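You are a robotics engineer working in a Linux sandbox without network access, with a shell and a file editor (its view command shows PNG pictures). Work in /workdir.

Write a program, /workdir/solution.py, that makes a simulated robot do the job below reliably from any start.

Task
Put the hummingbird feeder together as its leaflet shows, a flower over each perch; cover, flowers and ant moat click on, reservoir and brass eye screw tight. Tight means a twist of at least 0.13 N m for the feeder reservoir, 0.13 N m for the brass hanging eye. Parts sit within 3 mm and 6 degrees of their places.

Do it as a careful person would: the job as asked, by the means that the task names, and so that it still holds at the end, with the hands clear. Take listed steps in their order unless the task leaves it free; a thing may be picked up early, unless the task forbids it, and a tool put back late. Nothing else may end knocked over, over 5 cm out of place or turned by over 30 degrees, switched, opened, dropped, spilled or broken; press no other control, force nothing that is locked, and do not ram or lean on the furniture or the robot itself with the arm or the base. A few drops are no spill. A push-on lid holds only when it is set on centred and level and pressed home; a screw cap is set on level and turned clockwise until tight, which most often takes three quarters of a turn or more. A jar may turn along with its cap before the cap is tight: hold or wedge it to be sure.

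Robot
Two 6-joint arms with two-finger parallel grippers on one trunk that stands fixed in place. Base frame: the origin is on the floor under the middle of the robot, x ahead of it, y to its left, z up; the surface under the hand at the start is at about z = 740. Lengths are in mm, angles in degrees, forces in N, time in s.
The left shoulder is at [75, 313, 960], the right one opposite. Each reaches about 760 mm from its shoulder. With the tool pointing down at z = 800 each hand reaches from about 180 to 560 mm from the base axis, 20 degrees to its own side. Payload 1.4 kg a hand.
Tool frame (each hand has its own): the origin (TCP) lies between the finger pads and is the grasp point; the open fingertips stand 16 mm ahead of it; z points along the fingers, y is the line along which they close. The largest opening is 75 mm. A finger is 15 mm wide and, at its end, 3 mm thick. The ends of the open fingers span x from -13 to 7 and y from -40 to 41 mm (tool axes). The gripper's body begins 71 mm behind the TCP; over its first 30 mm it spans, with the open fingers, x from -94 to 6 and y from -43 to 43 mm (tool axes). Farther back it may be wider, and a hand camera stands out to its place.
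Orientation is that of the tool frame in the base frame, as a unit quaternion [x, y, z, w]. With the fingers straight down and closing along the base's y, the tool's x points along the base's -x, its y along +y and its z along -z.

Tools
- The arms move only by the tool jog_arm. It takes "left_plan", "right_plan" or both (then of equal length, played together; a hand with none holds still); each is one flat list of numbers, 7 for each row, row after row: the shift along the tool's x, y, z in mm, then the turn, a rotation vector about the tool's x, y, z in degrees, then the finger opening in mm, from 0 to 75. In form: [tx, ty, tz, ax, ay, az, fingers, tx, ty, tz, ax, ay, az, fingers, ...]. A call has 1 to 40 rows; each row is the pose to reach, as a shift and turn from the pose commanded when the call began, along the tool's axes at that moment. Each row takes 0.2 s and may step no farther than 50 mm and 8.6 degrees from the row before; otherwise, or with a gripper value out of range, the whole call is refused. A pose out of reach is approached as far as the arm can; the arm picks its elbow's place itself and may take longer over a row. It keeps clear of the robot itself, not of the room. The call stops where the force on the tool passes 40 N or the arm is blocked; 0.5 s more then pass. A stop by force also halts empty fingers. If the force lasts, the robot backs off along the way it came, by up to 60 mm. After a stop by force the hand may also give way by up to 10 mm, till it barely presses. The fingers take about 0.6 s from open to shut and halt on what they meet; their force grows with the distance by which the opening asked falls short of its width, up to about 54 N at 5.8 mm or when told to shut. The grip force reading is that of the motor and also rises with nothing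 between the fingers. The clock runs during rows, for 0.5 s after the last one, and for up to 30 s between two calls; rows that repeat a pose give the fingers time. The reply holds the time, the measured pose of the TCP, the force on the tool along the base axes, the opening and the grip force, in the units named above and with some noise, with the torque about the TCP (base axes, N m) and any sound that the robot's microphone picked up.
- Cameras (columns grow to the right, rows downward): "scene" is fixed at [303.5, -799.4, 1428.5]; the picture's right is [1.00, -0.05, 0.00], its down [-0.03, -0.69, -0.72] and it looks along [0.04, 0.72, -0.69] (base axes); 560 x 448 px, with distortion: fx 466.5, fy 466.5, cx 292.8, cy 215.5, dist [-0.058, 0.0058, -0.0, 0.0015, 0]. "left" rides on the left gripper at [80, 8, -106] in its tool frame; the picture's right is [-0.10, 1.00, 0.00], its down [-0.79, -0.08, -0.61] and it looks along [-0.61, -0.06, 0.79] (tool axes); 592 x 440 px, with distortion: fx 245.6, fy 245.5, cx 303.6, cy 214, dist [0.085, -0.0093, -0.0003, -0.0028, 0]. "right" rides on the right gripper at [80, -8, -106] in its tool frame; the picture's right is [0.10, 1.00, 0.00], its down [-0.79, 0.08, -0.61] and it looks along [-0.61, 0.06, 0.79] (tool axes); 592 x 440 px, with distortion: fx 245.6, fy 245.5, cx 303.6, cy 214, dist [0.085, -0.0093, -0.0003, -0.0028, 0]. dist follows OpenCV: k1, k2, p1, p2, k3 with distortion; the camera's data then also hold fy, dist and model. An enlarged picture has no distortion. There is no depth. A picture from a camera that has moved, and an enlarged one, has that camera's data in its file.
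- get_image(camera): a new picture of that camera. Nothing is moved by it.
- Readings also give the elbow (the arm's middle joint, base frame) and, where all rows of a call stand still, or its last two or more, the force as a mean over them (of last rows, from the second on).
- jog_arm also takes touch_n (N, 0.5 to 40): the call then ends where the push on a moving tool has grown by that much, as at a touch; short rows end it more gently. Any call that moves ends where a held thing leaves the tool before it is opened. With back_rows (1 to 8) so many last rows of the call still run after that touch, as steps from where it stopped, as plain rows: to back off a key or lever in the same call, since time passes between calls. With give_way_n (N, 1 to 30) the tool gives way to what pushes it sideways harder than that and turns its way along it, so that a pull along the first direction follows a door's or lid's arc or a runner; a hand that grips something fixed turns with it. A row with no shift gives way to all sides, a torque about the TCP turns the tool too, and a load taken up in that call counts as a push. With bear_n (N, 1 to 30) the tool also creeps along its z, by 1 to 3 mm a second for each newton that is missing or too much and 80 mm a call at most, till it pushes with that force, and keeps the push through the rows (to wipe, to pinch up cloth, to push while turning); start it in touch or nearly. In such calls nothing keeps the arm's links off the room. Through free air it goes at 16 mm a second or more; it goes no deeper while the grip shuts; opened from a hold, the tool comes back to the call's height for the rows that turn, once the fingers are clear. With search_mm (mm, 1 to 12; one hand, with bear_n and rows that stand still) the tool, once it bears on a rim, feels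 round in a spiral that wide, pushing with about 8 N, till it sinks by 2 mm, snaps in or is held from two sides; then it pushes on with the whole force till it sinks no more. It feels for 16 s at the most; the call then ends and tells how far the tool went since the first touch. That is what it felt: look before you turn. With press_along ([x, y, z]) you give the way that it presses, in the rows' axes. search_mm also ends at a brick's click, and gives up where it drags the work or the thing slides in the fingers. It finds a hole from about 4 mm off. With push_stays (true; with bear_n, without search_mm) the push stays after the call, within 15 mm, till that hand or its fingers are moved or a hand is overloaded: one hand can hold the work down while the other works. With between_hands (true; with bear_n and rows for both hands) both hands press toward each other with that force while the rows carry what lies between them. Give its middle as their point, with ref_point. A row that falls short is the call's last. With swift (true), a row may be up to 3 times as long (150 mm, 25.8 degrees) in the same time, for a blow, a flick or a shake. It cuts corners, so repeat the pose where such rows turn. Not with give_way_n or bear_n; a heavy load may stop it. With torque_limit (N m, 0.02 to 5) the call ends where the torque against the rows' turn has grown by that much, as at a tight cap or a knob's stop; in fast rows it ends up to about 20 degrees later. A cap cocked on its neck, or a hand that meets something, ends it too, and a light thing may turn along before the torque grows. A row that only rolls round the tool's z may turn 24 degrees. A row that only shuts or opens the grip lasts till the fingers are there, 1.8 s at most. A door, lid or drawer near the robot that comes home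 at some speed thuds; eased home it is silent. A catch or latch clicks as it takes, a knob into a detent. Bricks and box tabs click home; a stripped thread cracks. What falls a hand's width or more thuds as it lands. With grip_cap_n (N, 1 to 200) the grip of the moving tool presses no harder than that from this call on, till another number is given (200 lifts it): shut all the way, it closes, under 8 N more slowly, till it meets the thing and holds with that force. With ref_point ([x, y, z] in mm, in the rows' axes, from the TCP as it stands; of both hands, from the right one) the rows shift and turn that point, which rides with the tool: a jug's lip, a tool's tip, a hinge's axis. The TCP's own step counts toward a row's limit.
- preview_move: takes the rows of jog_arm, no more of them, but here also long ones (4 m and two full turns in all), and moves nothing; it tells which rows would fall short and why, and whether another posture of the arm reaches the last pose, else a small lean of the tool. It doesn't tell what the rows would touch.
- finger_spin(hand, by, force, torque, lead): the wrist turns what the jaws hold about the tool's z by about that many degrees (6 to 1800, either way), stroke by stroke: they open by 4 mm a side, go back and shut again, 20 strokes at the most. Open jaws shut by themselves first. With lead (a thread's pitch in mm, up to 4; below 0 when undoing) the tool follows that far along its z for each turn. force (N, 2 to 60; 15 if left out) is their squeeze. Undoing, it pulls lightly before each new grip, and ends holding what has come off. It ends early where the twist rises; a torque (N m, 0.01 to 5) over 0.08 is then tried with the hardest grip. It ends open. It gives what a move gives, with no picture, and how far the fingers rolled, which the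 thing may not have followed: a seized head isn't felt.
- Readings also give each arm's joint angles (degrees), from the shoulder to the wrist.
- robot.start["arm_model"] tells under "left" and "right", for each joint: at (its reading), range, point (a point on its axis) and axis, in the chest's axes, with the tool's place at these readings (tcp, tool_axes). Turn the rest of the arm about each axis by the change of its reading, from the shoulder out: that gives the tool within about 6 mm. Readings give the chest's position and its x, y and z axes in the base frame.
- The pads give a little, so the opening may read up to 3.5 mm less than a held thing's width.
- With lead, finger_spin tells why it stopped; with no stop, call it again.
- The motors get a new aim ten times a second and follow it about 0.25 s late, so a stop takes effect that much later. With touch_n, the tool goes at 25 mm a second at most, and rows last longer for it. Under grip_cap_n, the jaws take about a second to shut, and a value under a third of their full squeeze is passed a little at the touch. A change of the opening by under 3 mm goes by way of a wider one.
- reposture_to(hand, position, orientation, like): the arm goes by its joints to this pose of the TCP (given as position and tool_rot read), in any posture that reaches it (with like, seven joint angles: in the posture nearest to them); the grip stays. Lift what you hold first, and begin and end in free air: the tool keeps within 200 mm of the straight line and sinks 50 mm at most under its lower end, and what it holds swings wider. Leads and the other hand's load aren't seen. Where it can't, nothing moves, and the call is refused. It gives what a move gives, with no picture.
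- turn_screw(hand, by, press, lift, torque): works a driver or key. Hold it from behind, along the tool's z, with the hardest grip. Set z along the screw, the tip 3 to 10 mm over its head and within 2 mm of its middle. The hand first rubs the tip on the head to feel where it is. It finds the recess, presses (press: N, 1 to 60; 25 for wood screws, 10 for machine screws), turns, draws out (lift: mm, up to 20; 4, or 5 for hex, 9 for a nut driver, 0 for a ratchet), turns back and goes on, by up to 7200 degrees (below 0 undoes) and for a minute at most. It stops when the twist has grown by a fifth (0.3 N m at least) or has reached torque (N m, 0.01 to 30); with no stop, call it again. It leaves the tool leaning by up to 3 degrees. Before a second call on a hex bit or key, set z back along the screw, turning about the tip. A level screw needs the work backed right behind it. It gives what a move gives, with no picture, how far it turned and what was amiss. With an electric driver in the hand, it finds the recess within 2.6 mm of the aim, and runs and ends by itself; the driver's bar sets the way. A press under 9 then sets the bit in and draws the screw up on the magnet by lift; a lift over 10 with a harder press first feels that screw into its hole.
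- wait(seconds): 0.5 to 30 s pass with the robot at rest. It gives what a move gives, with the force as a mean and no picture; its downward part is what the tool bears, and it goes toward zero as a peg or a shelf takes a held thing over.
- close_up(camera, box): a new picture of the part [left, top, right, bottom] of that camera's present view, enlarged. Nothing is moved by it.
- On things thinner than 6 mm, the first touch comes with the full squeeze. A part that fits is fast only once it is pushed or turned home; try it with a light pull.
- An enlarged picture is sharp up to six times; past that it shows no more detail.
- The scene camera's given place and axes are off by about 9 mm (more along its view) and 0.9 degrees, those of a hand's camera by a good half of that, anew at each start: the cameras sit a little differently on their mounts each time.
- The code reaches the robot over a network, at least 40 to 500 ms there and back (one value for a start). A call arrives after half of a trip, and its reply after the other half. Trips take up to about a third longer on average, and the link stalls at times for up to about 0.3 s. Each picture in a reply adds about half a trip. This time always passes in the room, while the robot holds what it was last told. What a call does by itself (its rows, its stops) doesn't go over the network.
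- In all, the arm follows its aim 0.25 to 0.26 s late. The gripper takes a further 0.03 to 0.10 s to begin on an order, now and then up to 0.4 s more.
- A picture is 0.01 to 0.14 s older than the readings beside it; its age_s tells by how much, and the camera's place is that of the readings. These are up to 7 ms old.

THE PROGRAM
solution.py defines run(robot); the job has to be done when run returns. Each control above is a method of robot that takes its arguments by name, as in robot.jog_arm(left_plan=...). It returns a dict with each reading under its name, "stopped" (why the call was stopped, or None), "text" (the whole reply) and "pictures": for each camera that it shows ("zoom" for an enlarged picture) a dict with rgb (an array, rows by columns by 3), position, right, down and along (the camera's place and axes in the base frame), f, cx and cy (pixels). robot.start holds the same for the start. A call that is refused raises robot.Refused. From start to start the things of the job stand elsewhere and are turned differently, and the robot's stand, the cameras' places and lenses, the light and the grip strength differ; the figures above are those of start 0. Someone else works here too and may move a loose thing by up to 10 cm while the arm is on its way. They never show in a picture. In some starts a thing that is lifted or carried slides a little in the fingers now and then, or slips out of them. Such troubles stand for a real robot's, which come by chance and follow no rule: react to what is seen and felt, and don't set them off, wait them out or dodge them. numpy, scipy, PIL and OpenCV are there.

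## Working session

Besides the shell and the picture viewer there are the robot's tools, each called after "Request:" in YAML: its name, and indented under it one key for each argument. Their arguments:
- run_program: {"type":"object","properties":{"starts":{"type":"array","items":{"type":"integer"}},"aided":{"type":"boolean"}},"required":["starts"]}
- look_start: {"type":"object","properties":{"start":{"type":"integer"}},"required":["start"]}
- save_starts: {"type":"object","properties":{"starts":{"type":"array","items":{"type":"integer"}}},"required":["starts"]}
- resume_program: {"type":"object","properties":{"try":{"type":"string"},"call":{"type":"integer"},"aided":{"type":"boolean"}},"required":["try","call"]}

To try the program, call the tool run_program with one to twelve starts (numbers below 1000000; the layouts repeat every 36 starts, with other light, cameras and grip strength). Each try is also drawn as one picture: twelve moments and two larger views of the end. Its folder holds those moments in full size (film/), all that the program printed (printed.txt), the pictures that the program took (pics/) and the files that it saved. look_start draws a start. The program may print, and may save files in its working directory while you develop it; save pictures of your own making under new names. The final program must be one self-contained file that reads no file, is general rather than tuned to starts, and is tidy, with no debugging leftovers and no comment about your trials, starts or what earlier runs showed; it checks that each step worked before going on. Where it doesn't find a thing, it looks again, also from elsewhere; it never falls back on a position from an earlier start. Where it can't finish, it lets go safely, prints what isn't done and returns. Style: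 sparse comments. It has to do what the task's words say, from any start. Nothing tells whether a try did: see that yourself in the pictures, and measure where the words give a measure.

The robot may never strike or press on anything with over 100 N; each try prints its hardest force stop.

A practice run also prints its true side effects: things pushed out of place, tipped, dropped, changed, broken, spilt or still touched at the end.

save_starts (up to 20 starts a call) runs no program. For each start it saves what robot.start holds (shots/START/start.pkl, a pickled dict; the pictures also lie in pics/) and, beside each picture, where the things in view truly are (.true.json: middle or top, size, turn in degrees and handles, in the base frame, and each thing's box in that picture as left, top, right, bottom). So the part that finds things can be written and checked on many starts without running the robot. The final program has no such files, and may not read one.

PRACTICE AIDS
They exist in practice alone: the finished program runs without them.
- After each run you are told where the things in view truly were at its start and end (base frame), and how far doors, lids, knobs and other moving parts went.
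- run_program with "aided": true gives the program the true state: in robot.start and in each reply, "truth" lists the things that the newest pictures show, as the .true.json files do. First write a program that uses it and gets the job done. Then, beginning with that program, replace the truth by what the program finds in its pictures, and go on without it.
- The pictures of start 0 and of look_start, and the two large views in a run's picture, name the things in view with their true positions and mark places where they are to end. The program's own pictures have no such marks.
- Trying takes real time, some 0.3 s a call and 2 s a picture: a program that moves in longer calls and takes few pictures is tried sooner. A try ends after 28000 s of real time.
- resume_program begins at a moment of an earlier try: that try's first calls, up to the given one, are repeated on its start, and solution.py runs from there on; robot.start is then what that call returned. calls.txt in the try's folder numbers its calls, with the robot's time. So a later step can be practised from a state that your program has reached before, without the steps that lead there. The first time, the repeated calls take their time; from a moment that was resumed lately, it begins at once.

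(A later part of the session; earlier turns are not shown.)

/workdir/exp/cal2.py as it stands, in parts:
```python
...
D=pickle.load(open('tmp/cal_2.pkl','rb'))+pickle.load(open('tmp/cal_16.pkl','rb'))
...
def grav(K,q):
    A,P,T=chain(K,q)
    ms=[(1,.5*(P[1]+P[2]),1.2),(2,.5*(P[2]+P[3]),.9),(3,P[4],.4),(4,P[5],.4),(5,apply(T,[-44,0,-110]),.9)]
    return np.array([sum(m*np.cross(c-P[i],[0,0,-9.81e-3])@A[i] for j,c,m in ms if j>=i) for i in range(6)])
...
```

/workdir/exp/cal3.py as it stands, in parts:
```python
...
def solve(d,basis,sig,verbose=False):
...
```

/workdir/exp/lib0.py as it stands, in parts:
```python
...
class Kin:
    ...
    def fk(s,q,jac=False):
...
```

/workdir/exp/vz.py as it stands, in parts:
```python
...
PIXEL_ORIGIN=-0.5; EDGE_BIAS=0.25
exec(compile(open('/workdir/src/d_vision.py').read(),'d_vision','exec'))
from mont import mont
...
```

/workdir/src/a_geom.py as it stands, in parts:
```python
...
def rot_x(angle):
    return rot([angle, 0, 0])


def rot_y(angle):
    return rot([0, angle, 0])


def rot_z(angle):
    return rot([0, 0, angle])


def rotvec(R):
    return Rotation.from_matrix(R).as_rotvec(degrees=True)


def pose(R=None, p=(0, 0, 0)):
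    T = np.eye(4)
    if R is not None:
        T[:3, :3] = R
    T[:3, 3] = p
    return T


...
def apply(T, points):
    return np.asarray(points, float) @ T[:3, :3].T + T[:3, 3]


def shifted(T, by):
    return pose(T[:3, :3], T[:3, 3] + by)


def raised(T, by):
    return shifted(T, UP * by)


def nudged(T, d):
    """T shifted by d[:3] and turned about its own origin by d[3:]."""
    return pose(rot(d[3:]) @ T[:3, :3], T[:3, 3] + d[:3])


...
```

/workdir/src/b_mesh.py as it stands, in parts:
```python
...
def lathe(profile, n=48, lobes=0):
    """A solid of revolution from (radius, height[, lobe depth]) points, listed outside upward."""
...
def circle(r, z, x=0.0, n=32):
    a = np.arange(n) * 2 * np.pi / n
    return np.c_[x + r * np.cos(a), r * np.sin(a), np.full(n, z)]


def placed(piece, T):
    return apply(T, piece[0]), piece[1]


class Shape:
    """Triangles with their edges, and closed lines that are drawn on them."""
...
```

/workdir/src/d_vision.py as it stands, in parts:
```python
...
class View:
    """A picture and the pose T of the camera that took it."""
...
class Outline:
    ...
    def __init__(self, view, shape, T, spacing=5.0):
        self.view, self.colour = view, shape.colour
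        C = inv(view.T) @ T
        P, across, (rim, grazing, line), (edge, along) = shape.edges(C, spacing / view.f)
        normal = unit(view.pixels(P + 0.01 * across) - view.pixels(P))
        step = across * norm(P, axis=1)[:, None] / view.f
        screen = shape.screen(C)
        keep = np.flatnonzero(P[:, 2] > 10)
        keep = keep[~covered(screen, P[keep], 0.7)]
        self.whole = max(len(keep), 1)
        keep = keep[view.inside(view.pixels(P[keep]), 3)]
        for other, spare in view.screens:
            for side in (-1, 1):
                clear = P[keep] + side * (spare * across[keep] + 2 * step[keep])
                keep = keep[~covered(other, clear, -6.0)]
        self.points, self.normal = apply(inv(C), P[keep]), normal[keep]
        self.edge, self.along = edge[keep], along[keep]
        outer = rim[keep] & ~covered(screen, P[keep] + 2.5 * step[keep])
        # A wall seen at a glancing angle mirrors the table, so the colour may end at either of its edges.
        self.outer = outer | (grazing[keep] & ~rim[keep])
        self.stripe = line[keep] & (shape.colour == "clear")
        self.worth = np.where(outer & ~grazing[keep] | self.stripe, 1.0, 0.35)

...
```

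View /workdir/tmp/a.png

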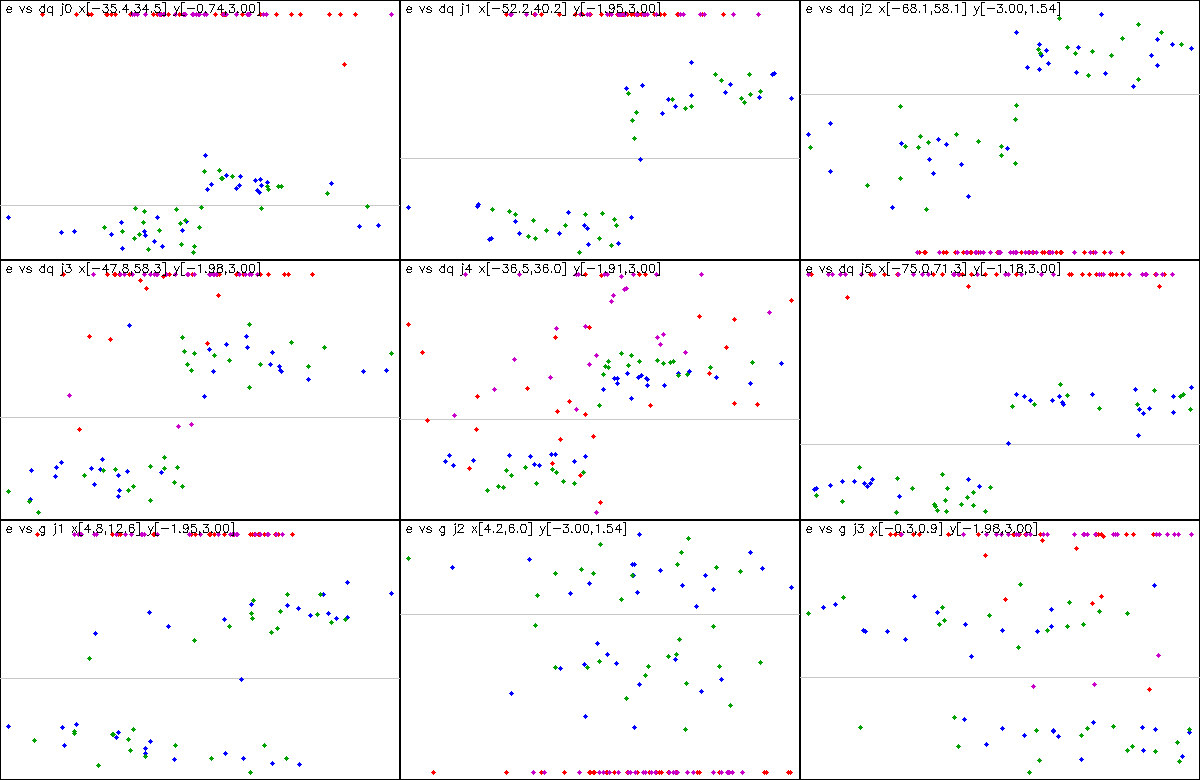

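```bash
cd /workdir; cat > src/e_kin.py <<'EOF'
# ---------------------------------------------------------------- kinematics

# The left arm; the right one is its mirror image. Per joint: the step to it, its axis and its sense.
SHOULDER = np.array([60.0, 300.0, 960.0])
LINKS = (((0, 0, 0), 2, -1), ((20, 0, 0), 1, 1), ((0, 0, 264), 1, 1),
         ((-60, 0, 245), 1, 1), ((0, 0, 74), 0, -1), ((0, 0, 0), 1, 1))
FLANGE = pose(rot_x(90), (44, -166.3, 0))
LIMITS = np.array([(-148, 173), (-88, 118), (2, 175), (-88, 88), (2, 178), (-118, 118)], float)
JOINTS = [0, 1, 3, 4, 5, 6]
MIRROR = {"left": np.ones(4), "right": np.array([1.0, -1.0, 1.0, 1.0])}


def spins(axis, angles):
    """Poses that turn about one coordinate axis."""
    a, i, j = np.radians(angles), (axis + 1) % 3, (axis + 2) % 3
    T = np.tile(np.eye(4), np.shape(a) + (1, 1))
    T[..., i, i] = T[..., j, j] = np.cos(a)
    T[..., j, i], T[..., i, j] = np.sin(a), -np.sin(a)
    return T


def forward(hand, q):
    """The tool's pose, and the joints' axes and places, for joint angles q[..., 6]."""
    T, axes, places, m = pose(p=SHOULDER), [], [], MIRROR[hand]
    for j, (step, axis, sense) in enumerate(LINKS):
        turn = spins(axis, sense * q[..., j])
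        turn[..., :3, 3] = step
        T = T @ turn
        axes.append(sense * T[..., :3, axis] * m[:3] * m[1])
        places.append(T[..., :3, 3] * m[:3])
    return T @ FLANGE * np.outer(m, m), np.stack(axes, -2), np.stack(places, -2)


def inverse(hand, T):
    """Joint angles for tool poses T[..., 4, 4], and how many degrees they keep from their limits."""
    m = MIRROR[hand]
    wrist = T * np.outer(m, m) @ inv(FLANGE)
    x, y, z = np.moveaxis(wrist[..., :3, 3] - SHOULDER, -1, 0)
    q0 = -np.degrees(np.arctan2(y, x))
    R = spins(2, q0) @ wrist
    pitch = np.arctan2(R[..., 0, 1], R[..., 2, 1]) + np.pi
    r, z = np.hypot(x, y) - 20 - 74 * np.sin(pitch), z - 74 * np.cos(pitch)
    upper, lower, kink = 264, np.hypot(60, 245), np.arctan2(60, 245)
    bend = np.arccos(np.clip((r * r + z * z - upper ** 2 - lower ** 2) / (2 * upper * lower), -1, 1))
    q1 = np.arctan2(r, z) - np.arctan2(lower * np.sin(bend), upper + lower * np.cos(bend))
    q = np.degrees(np.stack([np.radians(q0), q1, bend + kink, pitch - q1 - bend - kink,
                             np.arccos(np.clip(R[..., 1, 1], -1, 1)), np.arctan2(-R[..., 1, 0], R[..., 1, 2])], -1))
    spare = np.minimum(q - LIMITS[:, 0], LIMITS[:, 1] - q).min(-1)
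    return q, np.minimum(spare, np.minimum(np.degrees(bend) - 12, 70 - np.abs(q[..., 4] - 90)))


def leverage(axes, places, point):
    """The nudge at a point per degree about each axis, as columns."""
    return np.vstack([np.radians(np.cross(axes, point - places)).T, axes.T])


def gravity(hand, q):
    """The torque of the arm's own weight on each joint, in N m."""
    T, axes, places = forward(hand, q)
    hand_middle = T[..., :3, 3] + T[..., :3, :3] @ (-44, 0, -110)
    masses = ((1, 1.2, places[..., 1:3, :].mean(-2)), (2, 0.9, places[..., 2:4, :].mean(-2)),
              (4, 0.8, places[..., 4, :]), (5, 0.9, hand_middle))
    return sum(kg * (np.arange(6) <= last) * np.sum(np.cross(at[..., None, :] - places, -0.00981 * UP) * axes, -1)
               for last, kg, at in masses)


EOF
cat > exp/cal4.py <<'EOF'
exec(open('/workdir/exp/cal2.py').read().split("if __name__")[0]); exec(open('/workdir/src/e_kin.py').read())
for d in D[:2]:
    K=Kin(d['start'],d['h']); q=d['obs'][3]['q']; print(gap(K.fk(q),forward(d['h'],q)[0]),inverse(d['h'],forward(d['h'],q)[0])[0]-q,gravity(d['h'],q)-grav(K,q))
def joint(stand,mo=(.5,.5,.7,.3,.3,.3),sag=1):
    sg=np.r_[[1e-4,sag,sag,sag,sag,1e-4],[.5]*6,[3,3,3,1,1,1],[.5,.5,.5,.5],[2]]; ng=len(sg); sl=np.r_[[3]*6,mo,stand]; nl=len(sl)
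    sig=np.r_[sg,np.tile(sl,8)]; p=np.zeros(len(sig)); c0=np.array([0,0,960.])
    for it in range(10):
        H=np.diag(1/sig**2); g=-p/sig**2; E=[];chi=[]
        for k,d in enumerate(D):
            h=d['h']; M0=inv(d['fing'])@d['mount']; prev=None; l=p[ng+k*nl:][:nl]; mir=np.array([1,1,1,1,1,1.])
            for o in d['obs']:
                dr=np.clip((o['q']-prev)/.3,-1,1) if prev is not None else np.zeros(6); prev=o['q']
                if o['score']<.75: continue
                gr=gravity(h,o['q']); W_=np.linalg.inv(np.linalg.inv(o['info']+1e-6*np.eye(6))+np.diag([.15,.15,.15,.04,.04,.04])**2)
                T,A,P=forward(h,o['q']+l[:6]+p[:6]*gr+p[6:12]*dr)
                C=nudged(pose(p=c0),l[12:])@pose(p=-c0)@T@nudged(M0,l[6:12]+p[12:18]); T0=raised(o['T0'],p[22])
                e=gap(o['T'],o['cam']@inv(C)@T0); b=T0[:3,3]; R=T[:3,:3]; Jq=leverage(A,P,b); Jm=np.hstack([np.vstack([R,np.zeros((3,3))]),leverage(R.T,C[:3,3],b)])
                Jf=np.zeros((6,len(p))); Jf[:,:6]=Jq*gr; Jf[:,6:12]=Jq*dr; Jf[:,12:18]=Jm; Jf[2,22]=-1
                Jf[:,ng+k*nl:ng+k*nl+nl]=np.hstack([Jq,Jm,np.eye(6)[:,:3],leverage(np.eye(3),c0,b)])
                c=e@W_@e; w=1/(1+c/(20 if it>3 else 2000)); H+=w*Jf.T@W_@Jf; g+=w*Jf.T@W_@e; E.append(e); chi.append(c)
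        p+=np.linalg.solve(H,g)
    sd=np.sqrt(np.diag(np.linalg.inv(H))); L=p[ng:].reshape(8,nl)
    print('chi',np.median(chi),'mad',np.median(np.abs(E),0)*1.48,'\n sag',p[:6].round(3).tolist(),'play',p[6:12].round(3).tolist(),'\n bias',p[12:18],sd[12:18],'z',p[22],'\n local sd',L.std(0),'\n mean',L.mean(0))
joint([1e-3]*6); joint([1,1,1e-3,1e-3,1e-3,1e-3]); joint([5,5,3,.5,.5,1e-3]); joint([5,5,3,.5,.5,1e-3],(2,2,2,.5,.5,.5));joint([5,5,1e-3,.5,.5,1e-3])
EOF
python3 exp/cal4.py
```

```text
[-0.03 -0.    0.05 -0.    0.   -0.  ] [-0.  0. -0.  0.  0. -0.] [ 0.   -0.17 -0.17 -0.17 -0.04 -0.  ]
[-0.06  0.09 -0.09 -0.01 -0.   -0.  ] [ 0. -0.  0.  0.  0.  0.] [ 0.   -0.17 -0.17 -0.17  0.03 -0.  ]
chi 14.719863556277716 mad [1.08 1.49 1.53 0.89 0.66 0.3 ] 
 sag [0.0, 0.077, -0.033, 0.464, 0.195, -0.0] play [-0.13, -0.051, 0.004, -0.005, -0.096, -0.077] 
 bias [ 0.98  1.82 -3.34  0.01  0.04  0.63] [0.25 1.33 0.75 0.11 0.11 0.63] z 3.245218759347377 
 local sd [0.72 0.48 0.87 1.82 0.98 2.32 0.83 0.31 2.17 0.14 0.41 0.22 0.   0.   0.   0.   0.   0.  ] 
 mean [-0.23 -1.52  1.29 -1.09 -0.16  0.14  0.    0.01 -0.02  0.    0.    0.01  0.    0.   -0.    0.   -0.    0.  ]
chi 7.370248769205273 mad [0.86 0.87 1.02 0.86 0.47 0.23] 
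 sag [0.0, 0.06, -0.027, 0.503, 0.296, -0.0] play [-0.151, -0.061, -0.001, -0.019, -0.119, -0.075] 
 bias [ 1.15  0.21 -2.42  0.    0.04  0.04] [0.23 1.24 0.67 0.11 0.11 0.59] z 2.6848594103000636 
 local sd [0.43 0.24 0.44 2.1  0.86 2.25 0.36 0.11 0.9  0.12 0.13 0.1  8.09 3.56 0.   0.   0.   0.  ] 
 mean [-0.05 -1.09  0.81 -0.86 -0.27  0.26  0.    0.   -0.02  0.    0.    0.    0.23  0.89 -0.    0.   -0.    0.  ]
chi 5.432500515714035 mad [0.74 0.73 0.88 0.42 0.39 0.18] 
 sag [0.0, 0.025, -0.018, 0.548, 0.476, -0.0] play [-0.16, -0.066, -0.004, -0.028, -0.13, -0.08] 
 bias [ 1.56 -0.1  -1.03  0.04  0.01 -0.11] [0.23 1.17 0.68 0.11 0.11 0.55] z 1.8013360144477788 
 local sd [ 0.41  0.46  0.5   2.29  0.81  2.27  0.26  0.2   0.41  0.18  0.07  0.19 10.85  4.02  2.19  0.45  0.25  0.  ] 
 mean [-0.09 -0.18  0.27 -0.87 -0.37  0.24  0.01 -0.   -0.01  0.    0.   -0.   -2.82  0.14 -0.51 -0.02 -0.46  0.  ]
chi 5.324589514209159 mad [0.74 0.74 0.91 0.41 0.38 0.18] 
 sag [0.0, 0.026, -0.019, 0.558, 0.501, -0.0] play [-0.16, -0.066, -0.005, -0.028, -0.13, -0.08] 
 bias [ 1.51 -0.43 -0.89  0.03  0.01 -0.26] [0.7  1.34 0.92 0.18 0.18 0.58] z 1.7730207891420386 
 local sd [ 0.41  0.44  0.49  2.29  0.81  2.32  0.5   0.51  0.7   0.21  0.11  0.19 10.79  3.92  2.23  0.47  0.24  0.  ] 
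 mean [-0.09 -0.21  0.3  -0.89 -0.37  0.22  0.08 -0.02 -0.05  0.    0.   -0.01 -2.85  0.09 -0.5   0.02 -0.46  0.  ]
chi 5.321433948514176 mad [0.77 0.77 0.89 0.39 0.43 0.18] 
 sag [0.0, 0.028, -0.018, 0.543, 0.476, -0.0] play [-0.16, -0.065, -0.003, -0.028, -0.13, -0.08] 
 bias [ 1.54 -0.12 -1.06  0.04  0.01 -0.13] [0.23 1.18 0.67 0.11 0.11 0.55] z 2.5070806778658072 
 local sd [ 0.4   0.33  0.54  2.18  0.81  2.28  0.27  0.19  0.4   0.18  0.07  0.18 11.29  3.85  0.    0.44  0.27  0.  ] 
 mean [-0.09 -0.22  0.28 -0.85 -0.37  0.23  0.01 -0.   -0.01  0.    0.   -0.   -2.77 -0.04 -0.    0.02 -0.46  0.  ]
```

```bash
cd /workdir; python3 - <<'EOF'
import pickle,glob
seen={}
for f in sorted(glob.glob('runs/00[457]_*/log.pkl')):
    s=f.split('start')[1].split('/')[0]
    L=pickle.load(open(f,'rb')); T=seen.setdefault(s,{})
    for n,k,r in L:
        for t in r.get('truth',[]): T[(t['name'],tuple(t['centre']))]=t
S={}
for s,T in seen.items():
    for t in T.values(): S.setdefault(t['name'],set()).add(tuple(t['size']))
print(S)
for s in ('2','16','10','18'):
    print(s,' | '.join(f"{n.split()[-1]} {[int(x) for x in c]} {t['yaw']:.0f} {t['tilt']}" for (n,c),t in sorted(seen[s].items())))
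EOF
grep -n "zoom\|PIXEL" src/d_vision.py | head; python3 - <<'EOF'
import pickle
L=pickle.load(open('/workdir/runs/007_start2/log.pkl','rb'))
for n,k,r in L:
    if n=='close_up': print(k,{a:b for a,b in r['pictures']['zoom'].items() if a!='rgb'},r['pictures']['zoom']['rgb'].shape); break
print({a:b for a,b in L[0][2]['pictures']['left'].items() if a!='rgb'}); print(L[1][2].keys())
EOF
```

```text
{'feeder base': {(159.0, 159.0, 28.0)}, 'perch': {(45.0, 30.0, 26.0)}, 'rubber gasket': {(29.0, 29.0, 6.0)}, 'feeder cover': {(119.0, 119.0, 33.0)}, 'feeder flower': {(26.0, 26.0, 21.0)}, 'feeder reservoir': {(56.0, 56.0, 124.0)}, 'ant moat': {(53.0, 53.0, 42.0)}, 'brass hanging eye': {(31.0, 18.0, 41.0)}, 'drying board': {(250.0, 150.0, 19.0)}, 'bottle stand': {(72.0, 72.0, 17.0)}, 'feeder leaflet': {(420.0, 193.0, 265.0)}}
2 moat [554, 328, 761] 96 0 | moat [590, 273, 761] 95 0 | stand [484, 199, 748] -89 0 | stand [485, 200, 748] -90 0 | eye [260, 338, 761] -144 0 | board [395, -285, 749] -90 0 | base [399, -27, 754] 66 0 | cover [317, 239, 756] 83 0 | flower [242, -329, 750] -103 0 | flower [255, -271, 750] -109 0 | flower [283, -448, 750] 124 0 | flower [557, -173, 750] -1 0 | leaflet [728, 79, 873] -85 0 | leaflet [729, 78, 873] -85 0 | reservoir [477, 274, 802] 94 0 | reservoir [565, 209, 768] -116 90 | perch [542, -276, 747] 133 23 | perch [552, -41, 747] 116 23 | perch [565, -408, 747] -91 23 | perch [579, -129, 747] -7 23 | gasket [309, 425, 743] 139 0
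16 moat [439, 434, 761] 172 0 | stand [485, 250, 748] -90 0 | eye [219, 141, 761] 171 0 | board [395, -235, 749] -90 0 | base [362, 79, 754] 97 0 | cover [323, 260, 756] 79 0 | flower [275, -141, 750] -54 0 | flower [293, -41, 750] -83 0 | flower [310, -425, 750] -51 0 | flower [556, -189, 750] -103 0 | leaflet [728, 59, 873] -100 0 | reservoir [488, 355, 802] -74 0 | perch [247, -322, 747] -159 23 | perch [344, -81, 747] -113 23 | perch [529, 115, 747] 142 23 | perch [560, -436, 747] -37 23 | gasket [273, 432, 743] 176 0
10 moat [600, 249, 761] -33 0 | moat [604, 251, 761] -30 0 | stand [485, 150, 748] -90 0 | stand [558, 69, 748] -98 0 | stand [565, 63, 748] -102 0 | stand [565, 63, 749] -102 0 | eye [508, 64, 761] -41 0 | eye [508, 68, 761] -33 0 | board [488, -367, 749] -100 0 | board [493, -368, 749] -100 0 | board [500, -373, 749] -97 0 | board [500, -372, 749] -97 0 | base [357, -62, 754] 29 0 | cover [328, 143, 756] -74 0 | cover [328, 152, 756] -76 0 | flower [247, -286, 750] -167 0 | flower [428, -451, 757] -100 0 | flower [433, -452, 757] -100 0 | flower [443, -459, 757] -97 0 | flower [523, 5, 750] -129 0 | flower [525, -54, 749] 130 57 | flower [528, -60, 749] 127 57 | flower [531, 12, 749] -106 58 | flower [536, -71, 750] -159 0 | flower [537, -33, 751] -160 75 | flower [540, -34, 753] 175 90 | flower [540, -31, 753] -174 90 | flower [540, 4, 749] -79 57 | leaflet [743, -31, 873] -88 0 | reservoir [308, 302, 802] 42 0 | reservoir [539, 206, 768] -4 90 | reservoir [542, 206, 768] -4 90 | reservoir [544, 206, 768] -4 90 | reservoir [546, 206, 768] -4 90 | perch [244, -348, 747] -174 23 | perch [311, -289, 747] -128 23 | perch [341, -381, 747] 104 23 | perch [492, -519, 751] 169 90 | gasket [479, 332, 743] -58 0
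18 moat [337, 544, 761] -102 0 | stand [435, 300, 748] -90 0 | eye [508, 419, 761] 109 0 | board [345, -185, 749] -90 0 | base [392, 95, 754] -87 0 | cover [248, 348, 756] -144 0 | flower [189, -256, 750] -8 0 | flower [525, -50, 750] -69 0 | flower [528, -354, 750] -103 0 | flower [555, 36, 750] 62 0 | leaflet [698, 44, 873] -91 0 | reservoir [420, 397, 802] 148 0 | perch [232, -163, 747] 57 23 | perch [268, 7, 747] 55 23 | perch [450, -394, 747] -159 23 | perch [510, -114, 747] 163 23 | gasket [198, 101, 743] -37 0
43:        self.centre = np.array([picture["cx"], picture["cy"]]) + PIXEL_ORIGIN
{'camera': 'left', 'box': [150, 130, 450, 355]} {'position': array([ 227.6,  428.4, 1081.7]), 'right': array([0.0894, 0.996 , 0.0097]), 'down': array([ 0.7865, -0.0766,  0.6129]), 'along': array([ 0.611 , -0.0471, -0.7901]), 'f': 494.0, 'cx': 301.2, 'cy': 167.3, 'age_s': 0.034} (444, 592, 3)
{'position': array([ 221.1,  145.5, 1068.3]), 'right': array([1.145e-01, 9.934e-01, 6.000e-04]), 'down': array([ 0.7996, -0.0926,  0.5935]), 'along': array([ 0.5897, -0.0675, -0.8048]), 'f': 245.6, 'cx': 303.6, 'cy': 214.0, 'fy': 245.5, 'dist': array([ 0.085 , -0.0093, -0.0003, -0.0028,  0.    ]), 'model': 'radial', 'age_s': 0.024}
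dict_keys(['stopped', 'text', 'time', 'left_position', 'left_tool_rot', 'left_wrist_force', 'left_ft_torque', 'left_width', 'left_grip_force', 'left_joint angles', 'left_elbow', 'right_position', 'right_tool_rot', 'right_wrist_force', 'right_ft_torque', 'right_width', 'right_grip_force', 'right_joint angles', 'right_elbow', 'chest position', 'chest axes', 'truth', 'pictures', '_real'])
```

```bash
cd /workdir; df -h . | tail -1; ls runs/007_start2/pics | head -8; head -12 runs/007_start2/calls.txt | cut -c1-200; du -sh runs; cat > src/c_parts.py <<'EOF'
# ---------------------------------------------------------------- the parts

QUARTERS = [pose(rot_z(a)) for a in (0, 90, 180, 270)]


def square(x, half, z):
    return [(x - half, -half, z), (x + half, -half, z), (x + half, half, z), (x - half, half, z)]


SHAPES = {
    "base": Shape("red", [lathe([(0, 0), (59, 0), (59, 28), (55.8, 28)] + arc(53.8, 5, 2, 0, -90) + [(0, 3)], 72)]
                  + [placed(box((57.5, 79.5), (-10.5, 10.5), (0, 16.5)), T) for T in QUARTERS],
                  [apply(T, square(69, 4.5, 16.5)) for T in QUARTERS]),
    "cover": Shape("red", [lathe([(7.9, 0), (55, 0), (55, 7.2), (59.5, 7.2), (59.5, 10.3), (57, 12.5), (21, 12.5),
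                                  (21, 33), (15.4, 33), (15.4, 14.9), (7.9, 14.9), (7.9, 0)], 72)],
                   [apply(T, circle(5, 12.5, 41, 20)) for T in QUARTERS]),
    "perch": Shape("green", [box((-6.9, 6.9), (-6.9, 6.9), (0, 13.8), 1.4), box((-4.05, 4.05), (-4.05, 4.05), (-11.5, 2), 0.8),
                             box((0, 35), (-2.85, 2.85), (3, 8.7), 1.2),
                             placed(lathe(arc(0, -12, 3, -90, 0) + arc(0, 12, 3, 0, 90), 12), pose(rot_x(90), (35, 0, 5.8)))],
                   creases=False),
    "flower": Shape("yellow", [lathe([(0, 0), (3.5, 0), (4.5, 1), (4.5, 9), (9, 9), (10.5, 12.5, 0.4), (11.3, 15.3, 2),
                                      (13, 20.9, 1.6), (12.9, 21, 1.6), (2, 16.9), (0, 16.9)], 48, 6)],
                    [circle(2, 17.2, n=12)]),
    "gasket": Shape("black", [lathe([(8, 0), (14.5, 0), (14.5, 5.6), (8, 5.6), (8, 0)])]),
    "reservoir": Shape("clear", [lathe([(0, 0), (14.2, 0), (14.2, 19.3), (27.7, 39.2)] + arc(22.1, 109.1, 5.6, 0, 90)
                                       + [(8, 114.7), (8, 124), (0, 124)])],
                       [circle(28, z, n=48) for z in (53.8, 73.5, 93.3)]),
    "moat": Shape("red", [lathe([(0, 0), (16, 0), (16, 12), (23.1, 12), (26.5, 34), (23.4, 34), (20.5, 14), (7, 14),
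                                 (7, 34), (3, 34), (3, 41), (2, 42), (0, 42)])]),
    "eye": Shape("brass", [lathe([(0, 0), (8.85, 0), (8.85, 10), (4, 13), (0, 13)], 32),
                           placed(lathe(arc(11.8, 0, 2.35, -180, 180, 11), 32), pose(rot_x(90), (0, 0, 26)))]),
}


def fingers(width):
    """The two fingers in the tool's frame."""
    levels = ((16, 3.9, -6.4, 0, 0, 1.5, 1.7), (12.9, 7, -9.8, 0, 0, 1.8, 2), (-14.1, 7.3, -32, 0.2, 0.6, 6.4, 6.5),
              (-37.7, 7.4, -57.9, 2.5, 3.5, 16, 18), (-62, 7.4, -100, 3, 3.5, 27, 27))
    V = np.array([(x, width / 2 + y, z) for z, front, back, a, b, c, d in levels
                  for x, y in ((front, a), (front, c), (back, d), (back, b))])
    F = [(0, 1, 2), (0, 2, 3)]
    for k, i in itertools.product(range(0, len(V) - 4, 4), range(4)):
        j = (i + 1) % 4
        F += [(k + i, k + 4 + j, k + j), (k + i, k + 4 + i, k + 4 + j)]
    F = np.array(F)
    return Shape("dark", [(V, F), (V * (1, -1, 1), F[:, ::-1])], creases=False)


EOF
python3 - <<'EOF'
import re
s=open('/workdir/src/d_vision.py').read()
s=s.replace('''        self.edge, self.along = edge[keep], along[keep]
''','''        self.edge, self.along = edge[keep], along[keep]  # dev
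''')
open('/workdir/src/d_vision.py','w').write(s)
EOF
```

```text
/dev/vda        252G  2.7G   79G   4% /
000_left.json
000_left.png
000_right.json
000_right.png
000_scene.json
000_scene.png
004_zoom.json
004_zoom.png
1 1.4 s reposture_to
2 2.4 s reposture_to
3 4.2 s jog_arm
4 4.3 s close_up
5 6.2 s jog_arm
6 6.3 s close_up
7 8.4 s jog_arm
8 8.5 s close_up
9 10.4 s jog_arm
10 10.5 s close_up
11 12.6 s jog_arm
12 12.7 s close_up
862M	runs
```

```bash
cd /workdir; cat > src/f_arm.py <<'EOF'
# ---------------------------------------------------------------- the arms

# Per joint, in degrees: how far it trails its command, its least step, its play and its sag per N m.
FRICTION = np.array([0.35, 1.35, 0.95, 1.1, 1.0, 0.8])
LEAST_STEP = np.array([0.1, 0.2, 0.2, 0.06, 0.06, 0.15])
PLAY = np.array([0.16, 0.065, 0.01, 0.03, 0.13, 0.08])
SAG = np.array([0, 0.025, 0, 0.55, 0.5, 0])
# Spread of what differs from start to start: joint offsets, camera mount, shoulder mount.
ERROR_SPREAD = np.array([0.5, 0.6, 0.6, 2.4, 1.0, 2.4, 0.5, 0.5, 0.7, 0.2, 0.2, 0.2, 10, 6, 3, 0.45, 0.4, 0.1])


class Trouble(Exception):
    """A step did not work out."""


def read_pose(reply, hand):
    return pose(Rotation.from_quat(reply[hand + "_tool_rot"]).as_matrix(), reply[hand + "_position"])


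def between(A, B, share):
    return nudged(A, gap(A, B) * share)


class Arm:
    """One arm. q is what its motors read, aim what they were told, T where its tool truly is."""

    def __init__(self, call, hand, start):
        self.call, self.hand = call, hand
        self.side = MIRROR[hand][1]
        self.shoulder = SHOULDER * MIRROR[hand][:3]
        self.errors, self.play = np.zeros(18), np.zeros(6)
        self.q = self.aim = np.array(start[hand + "_joint angles"])[JOINTS]
        self.given_mount = self.mount = inv(read_pose(start, hand)) @ View(start["pictures"][hand]).T
        self.balance = np.ones(3)
        self.opening, self.load, self.lost = 75.0, None, True
        self.read(start)

    def read(self, reply):
        q = np.array(reply[self.hand + "_joint angles"])[JOINTS]
        T, axes, places = forward(self.hand, q)
        weight = 1 / np.array([0.12, 0.12, 0.12, 0.05, 0.05, 0.05])
        slope = leverage(axes, places, T[:3, 3]) * weight[:, None]
        miss = gap(T, read_pose(reply, self.hand)) * weight
        self.moved_to(q + np.linalg.solve(slope.T @ slope + np.eye(6) / 0.04 ** 2, slope.T @ miss))
        self.width = reply[self.hand + "_width"]
        self.force = np.array(reply[self.hand + "_wrist_force"])
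        self.torque = np.array(reply[self.hand + "_ft_torque"])

    def moved_to(self, q):
        self.play = np.clip(self.play + q - self.q, -PLAY, PLAY)
        self.q = q

    @property
    def stand(self):
        return nudged(pose(p=self.shoulder), self.errors[12:]) @ pose(p=-self.shoulder)

    @property
    def bent(self):
        return self.q + SAG * gravity(self.hand, self.q) - self.play

    @property
    def T(self):
        return self.stand @ forward(self.hand, self.bent + self.errors[:6])[0]

    @property
    def eye(self):
        return nudged(self.mount, self.errors[6:12])

    def angles(self, T):
        """Motor angles for true poses, and their distance from the limits."""
        q, spare = inverse(self.hand, inv(self.stand) @ T)
        q = q - self.errors[:6] - SAG * gravity(self.hand, q)
        return q, np.minimum(spare + 2, np.minimum(q - LIMITS[:, 0], LIMITS[:, 1] - q).min(-1))

    def jump(self, q):
        """Goes by the joints through free air; this also makes the aim known again."""
        aim = q + FRICTION * np.clip((q - self.q) / 2, -1, 1)
        T = forward(self.hand, aim)[0]
        self.call("reposture_to", hand=self.hand, position=T[:3, 3].tolist(), like=np.insert(aim, 2, 0).tolist(),
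                  orientation=Rotation.from_matrix(T[:3, :3]).as_quat().tolist())
        self.aim, self.lost = aim, False
        if np.abs(self.q - q).max() > 12:
            raise Trouble("the %s arm did not get there" % self.hand)

    def steer(self, aims, opening=None, **options):
        """Sends the motors through these aims, one row each or more."""
        self.opening = self.opening if opening is None else float(np.clip(opening, 0, 75))
        rows = [self.aim]
        for aim in aims:
            step = gap(*forward(self.hand, np.array([rows[-1], aim]))[0])
            rows += list(np.linspace(rows[-1], aim, int(max(norm(step[:3]) / 44, norm(step[3:]) / 8.2)) + 2)[1:])
        rows = rows[1:]
        while rows:
            batch, rows = rows[:20], rows[20:]
            steps = inv(forward(self.hand, self.aim)[0]) @ forward(self.hand, np.array(batch))[0]
            plan = [float(x) for D in steps for x in (*D[:3, 3], *rotvec(D[:3, :3]), self.opening)]
            reply = self.call("jog_arm", **{self.hand + "_plan": plan}, **options)
            self.aim = batch[-1]
            if reply["stopped"] or "bear_n" in options:
                self.aim, self.lost = self.q.copy(), True
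                break
        return reply

    def follow(self, poses, opening=None, rest=0, **options):
        """Follows true poses, leading each joint by its friction."""
        path, spare = self.angles(np.array(poses))
        if spare.min() < 1.5:
            raise Trouble("out of the %s arm's reach" % self.hand)
        lead, aims, play = self.aim - self.q, [], self.play
        for step, q in zip(np.diff(np.vstack([self.q + self.play * -1, path]), axis=0), path):
            lead = np.clip(lead + 12 * step, -FRICTION - PLAY, FRICTION + PLAY)
            aims.append(q + lead)
        return self.steer(aims + aims[-1:] * rest, opening, **options)

    def glide(self, T, pace=25.0, **options):
        """Goes straight to a true pose, pace mm a row."""
        now = self.T
        way = gap(now, T)
        n = int(max(norm(way[:3]) / pace, norm(way[3:]) / min(pace, 7.0))) + 1
        return self.follow([between(now, T, (k + 1) / n) for k in range(n)], **options)

    def settle(self, T, near=1.0, tip=(0, 0, 0), tries=5, rise=0.5):
        """Works a point of the tool to within near of its goal; small errors are left to the wrist."""
        weight, extra = np.array([1, 1, rise, 0.6, 0.6, 0.6]), np.zeros(6)
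        for attempt in range(tries + 1):
            _, axes, places = forward(self.hand, self.bent + self.errors[:6])
            now = self.T @ pose(p=tip)
            miss = gap(now, T @ pose(p=tip)) * weight
            DEV.settle(self, attempt, miss / weight)  # dev
            if (norm(miss[:3]) < near and norm(miss[3:]) < near + 0.5) or attempt == tries:
                return norm(miss[:3])
            slope = leverage(axes, places, apply(inv(self.stand), now[:3, 3])) * weight[:, None]
            choices = []
            for free in itertools.product((0.0, 1.0), repeat=6):
                step = np.linalg.solve((slope * free).T @ (slope * free) + 0.02 * np.eye(6), (slope * free).T @ miss)
                doubt = norm(slope * LEAST_STEP * free) ** 2
                choices.append((norm(miss - slope @ step) ** 2 + doubt, step))
            step = min(choices, key=lambda choice: choice[0])[1]
            sense, lag, before = np.sign(step), self.aim - self.q, self.q
            step = step + sense * PLAY - self.play * np.abs(sense)
            lead = np.where(lag * sense > 0.7 * FRICTION, lag, sense * FRICTION)
            aim = self.q + np.where(sense == 0, 0.5 * lag, lead + step)
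            self.steer([aim, aim])

    def grip(self, opening, **options):
        return self.steer([self.aim], opening, **options)


EOF
cat > exp/dev.py <<'EOF'
import os; os.environ['OPENBLAS_NUM_THREADS']='1'
import sys,pickle,time,glob,json
sys.path.insert(0,'/workdir/exp'); sys.path.insert(0,'/workdir')
PIXEL_ORIGIN=-0.5; EDGE_BIAS=0.25
class _Dev:
    n=0; t=0; f=None; truth={}
    def log(s,name,k,r):
        s.n+=1; s.t=r.get('time',s.t)
        if s.f is None: s.f=open('log.pkl','wb')
        q=dict(r); q['pictures']={c:{a:b for a,b in p.items() if a!='rgb'} for c,p in r.get('pictures',{}).items()}
        pickle.dump((name,k,q),s.f); s.f.flush()
    def note(s,tag,**k):
        if s.f: pickle.dump(('note',tag,k),s.f); s.f.flush()
    def settle(s,arm,i,miss): s.note('settle',i=i,miss=miss,q=arm.q,aim=arm.aim,hand=arm.hand)
    def say(s,*a): print('[%d %.0fs]'%(s.n,s.t),*a)
DEV=_Dev()
for _f in sorted(glob.glob('/workdir/src/*.py')): exec(compile(open(_f).read(),_f,'exec'))
cv2.setNumThreads(1); np.set_printoptions(precision=2,suppress=True,linewidth=170)
def load_log(d):
    L=[]
    with open(d+'/log.pkl','rb') as f:
        while True:
            try: L.append(pickle.load(f))
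            except Exception: return L
EOF
cat > solution.py <<'EOF'
exec(open('/workdir/exp/dev.py').read())
def run(robot):
    arms={}
    def call(name,**k):
        r=getattr(robot,name)(**k); DEV.log(name,k,r)
        if 'left_position' in r:
            for a in arms.values(): a.read(r)
        return r
    for h in HANDS: arms[h]=Arm(call,h,robot.start)
    rng=np.random.default_rng(int(robot.start['left_position'][0]))
    for h in HANDS: a=arms[h]; a.jump(a.angles(pose(DOWN,[280,480*a.side,980]))[0])
    for h in HANDS:
        a=arms[h]
        for i in range(8):
            while 1:
                T=pose(rot_z(rng.uniform(-90,90))@rot_y(rng.uniform(-20,20))@DOWN,[rng.uniform(280,480),rng.uniform(-50,120)*a.side,rng.uniform(850,880)])
                if min(a.angles(T)[1],a.angles(raised(T,70))[1])>6: break
            t=DEV.t; a.jump(a.angles(raised(T,70))[0]); DEV.note('jump',dt=DEV.t-t,miss=gap(a.T,raised(T,70)))
            a.glide(T,rest=2); a.settle(T,near=.4,tries=6)
            T=shifted(T,[*rng.uniform(-3,3,2),0]); a.settle(T,near=.4,tries=6)
            a.glide(raised(T,70))
        a.jump(a.angles(pose(DOWN,[280,480*a.side,980]))[0])
EOF
```

```text
(no output)
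```

Request:
run_program:
  starts: [2,16,18]

```text
start 2: the program ran to its end; ended at 242 s after 214 calls; force stops 0; side effects: none; picture: runs/008_start2/film.png
truly, at the start (base frame, mm): feeder base middle [399.0, -27.0, 754.0], turned 66.0 degrees; perch middle [565.0, -408.0, 747.0], turned -91.0 degrees; perch middle [552.0, -41.0, 747.0], turned 116.0 degrees; perch middle [542.0, -276.0, 747.0], turned 133.0 degrees; perch middle [579.0, -129.0, 747.0], turned -7.0 degrees; rubber gasket middle [309.0, 425.0, 743.0], turned 139.0 degrees; feeder cover middle [317.0, 239.0, 756.0], turned 83.0 degrees; feeder flower middle [557.0, -173.0, 750.0], turned -1.0 degrees; feeder flower middle [242.0, -329.0, 750.0], turned -103.0 degrees; feeder flower middle [255.0, -271.0, 750.0], turned -109.0 degrees; feeder flower middle [283.0, -448.0, 750.0], turned 124.0 degrees; feeder reservoir middle [477.0, 274.0, 802.0], turned 94.0 degrees; ant moat middle [554.0, 328.0, 761.0], turned 96.0 degrees; brass hanging eye middle [260.0, 338.0, 761.0], turned -144.0 degrees; bottle stand middle [485.0, 200.0, 748.0], turned -90.0 degrees; drying board middle [395.0, -285.0, 749.0], turned -90.0 degrees
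truly, at the end (base frame, mm): feeder base middle [399.0, -27.0, 754.0], turned 66.0 degrees; perch middle [565.0, -408.0, 747.0], turned -91.0 degrees; perch middle [552.0, -41.0, 747.0], turned 116.0 degrees; perch middle [542.0, -276.0, 747.0], turned 133.0 degrees; perch middle [579.0, -129.0, 747.0], turned -7.0 degrees; rubber gasket middle [309.0, 425.0, 743.0], turned 139.0 degrees; feeder cover middle [317.0, 239.0, 756.0], turned 83.0 degrees; feeder flower middle [557.0, -173.0, 750.0], turned -1.0 degrees; feeder flower middle [242.0, -329.0, 750.0], turned -103.0 degrees; feeder flower middle [255.0, -271.0, 750.0], turned -109.0 degrees; feeder flower middle [283.0, -448.0, 750.0], turned 124.0 degrees; feeder reservoir middle [477.0, 274.0, 802.0], turned 94.0 degrees; ant moat middle [554.0, 328.0, 761.0], turned 96.0 degrees; brass hanging eye middle [260.0, 338.0, 761.0], turned -144.0 degrees; drying board middle [395.0, -285.0, 749.0], turned -90.0 degrees; bottle stand middle [485.0, 200.0, 748.0], turned -90.0 degrees

start 16: the program ran to its end; ended at 229 s after 210 calls; force stops 0; side effects: none; picture: runs/008_start16/film.png
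truly, at the start (base frame, mm): feeder base middle [362.0, 79.0, 754.0], turned 97.0 degrees; perch middle [529.0, 115.0, 747.0], turned 142.0 degrees; perch middle [247.0, -322.0, 747.0], turned -159.0 degrees; perch middle [560.0, -436.0, 747.0], turned -37.0 degrees; perch middle [344.0, -81.0, 747.0], turned -113.0 degrees; rubber gasket middle [273.0, 432.0, 743.0], turned 176.0 degrees; feeder cover middle [323.0, 260.0, 756.0], turned 79.0 degrees; feeder flower middle [556.0, -189.0, 750.0], turned -103.0 degrees; feeder flower middle [293.0, -41.0, 750.0], turned -83.0 degrees; feeder flower middle [275.0, -141.0, 750.0], turned -54.0 degrees; feeder flower middle [310.0, -425.0, 750.0], turned -51.0 degrees; feeder reservoir middle [488.0, 355.0, 802.0], turned -74.0 degrees; ant moat middle [439.0, 434.0, 761.0], turned 172.0 degrees; brass hanging eye middle [219.0, 141.0, 761.0], turned 171.0 degrees; drying board middle [395.0, -235.0, 749.0], turned -90.0 degrees; bottle stand middle [485.0, 250.0, 748.0], turned -90.0 degrees
truly, at the end (base frame, mm): feeder base middle [362.0, 79.0, 754.0], turned 97.0 degrees; perch middle [529.0, 115.0, 747.0], turned 142.0 degrees; perch middle [247.0, -322.0, 747.0], turned -159.0 degrees; perch middle [560.0, -436.0, 747.0], turned -37.0 degrees; perch middle [344.0, -81.0, 747.0], turned -113.0 degrees; rubber gasket middle [273.0, 432.0, 743.0], turned 176.0 degrees; feeder cover middle [323.0, 260.0, 756.0], turned 79.0 degrees; feeder flower middle [556.0, -189.0, 750.0], turned -103.0 degrees; feeder flower middle [293.0, -41.0, 750.0], turned -83.0 degrees; feeder flower middle [275.0, -141.0, 750.0], turned -54.0 degrees; feeder flower middle [310.0, -425.0, 750.0], turned -51.0 degrees; feeder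 reservoir middle [488.0, 355.0, 802.0], turned -74.0 degrees; ant moat middle [439.0, 434.0, 761.0], turned 172.0 degrees; brass hanging eye middle [219.0, 141.0, 761.0], turned 171.0 degrees; drying board middle [395.0, -235.0, 749.0], turned -90.0 degrees; bottle stand middle [485.0, 250.0, 748.0], turned -90.0 degrees

start 18: the program ran to its end; ended at 313 s after 227 calls; force stops 0; side effects: none; picture: runs/008_start18/film.png
truly, at the start (base frame, mm): feeder base middle [392.0, 95.0, 754.0], turned -87.0 degrees; perch middle [510.0, -114.0, 747.0], turned 163.0 degrees; perch middle [232.0, -163.0, 747.0], turned 57.0 degrees; perch middle [268.0, 7.0, 747.0], turned 55.0 degrees; perch middle [450.0, -394.0, 747.0], turned -159.0 degrees; rubber gasket middle [198.0, 101.0, 743.0], turned -37.0 degrees; feeder cover middle [248.0, 348.0, 756.0], turned -144.0 degrees; feeder flower middle [555.0, 36.0, 750.0], turned 62.0 degrees; feeder flower middle [528.0, -354.0, 750.0], turned -103.0 degrees; feeder flower middle [525.0, -50.0, 750.0], turned -69.0 degrees; feeder flower middle [189.0, -256.0, 750.0], turned -8.0 degrees; feeder reservoir middle [420.0, 397.0, 802.0], turned 148.0 degrees; ant moat middle [337.0, 544.0, 761.0], turned -102.0 degrees; brass hanging eye middle [508.0, 419.0, 761.0], turned 109.0 degrees; drying board middle [345.0, -185.0, 749.0], turned -90.0 degrees; bottle stand middle [435.0, 300.0, 748.0], turned -90.0 degrees
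truly, at the end (base frame, mm): feeder base middle [392.0, 95.0, 754.0], turned -87.0 degrees; perch middle [510.0, -114.0, 747.0], turned 163.0 degrees; perch middle [232.0, -163.0, 747.0], turned 57.0 degrees; perch middle [268.0, 7.0, 747.0], turned 55.0 degrees; perch middle [450.0, -394.0, 747.0], turned -159.0 degrees; rubber gasket middle [198.0, 101.0, 743.0], turned -37.0 degrees; feeder cover middle [248.0, 348.0, 756.0], turned -144.0 degrees; feeder flower middle [555.0, 36.0, 750.0], turned 62.0 degrees; feeder flower middle [528.0, -354.0, 750.0], turned -103.0 degrees; feeder flower middle [525.0, -50.0, 750.0], turned -69.0 degrees; feeder flower middle [189.0, -256.0, 750.0], turned -8.0 degrees; feeder reservoir middle [420.0, 397.0, 802.0], turned 148.0 degrees; ant moat middle [337.0, 544.0, 761.0], turned -102.0 degrees; brass hanging eye middle [508.0, 419.0, 761.0], turned 109.0 degrees; bottle stand middle [435.0, 300.0, 748.0], turned -90.0 degrees; drying board middle [345.0, -185.0, 749.0], turned -90.0 degrees
```

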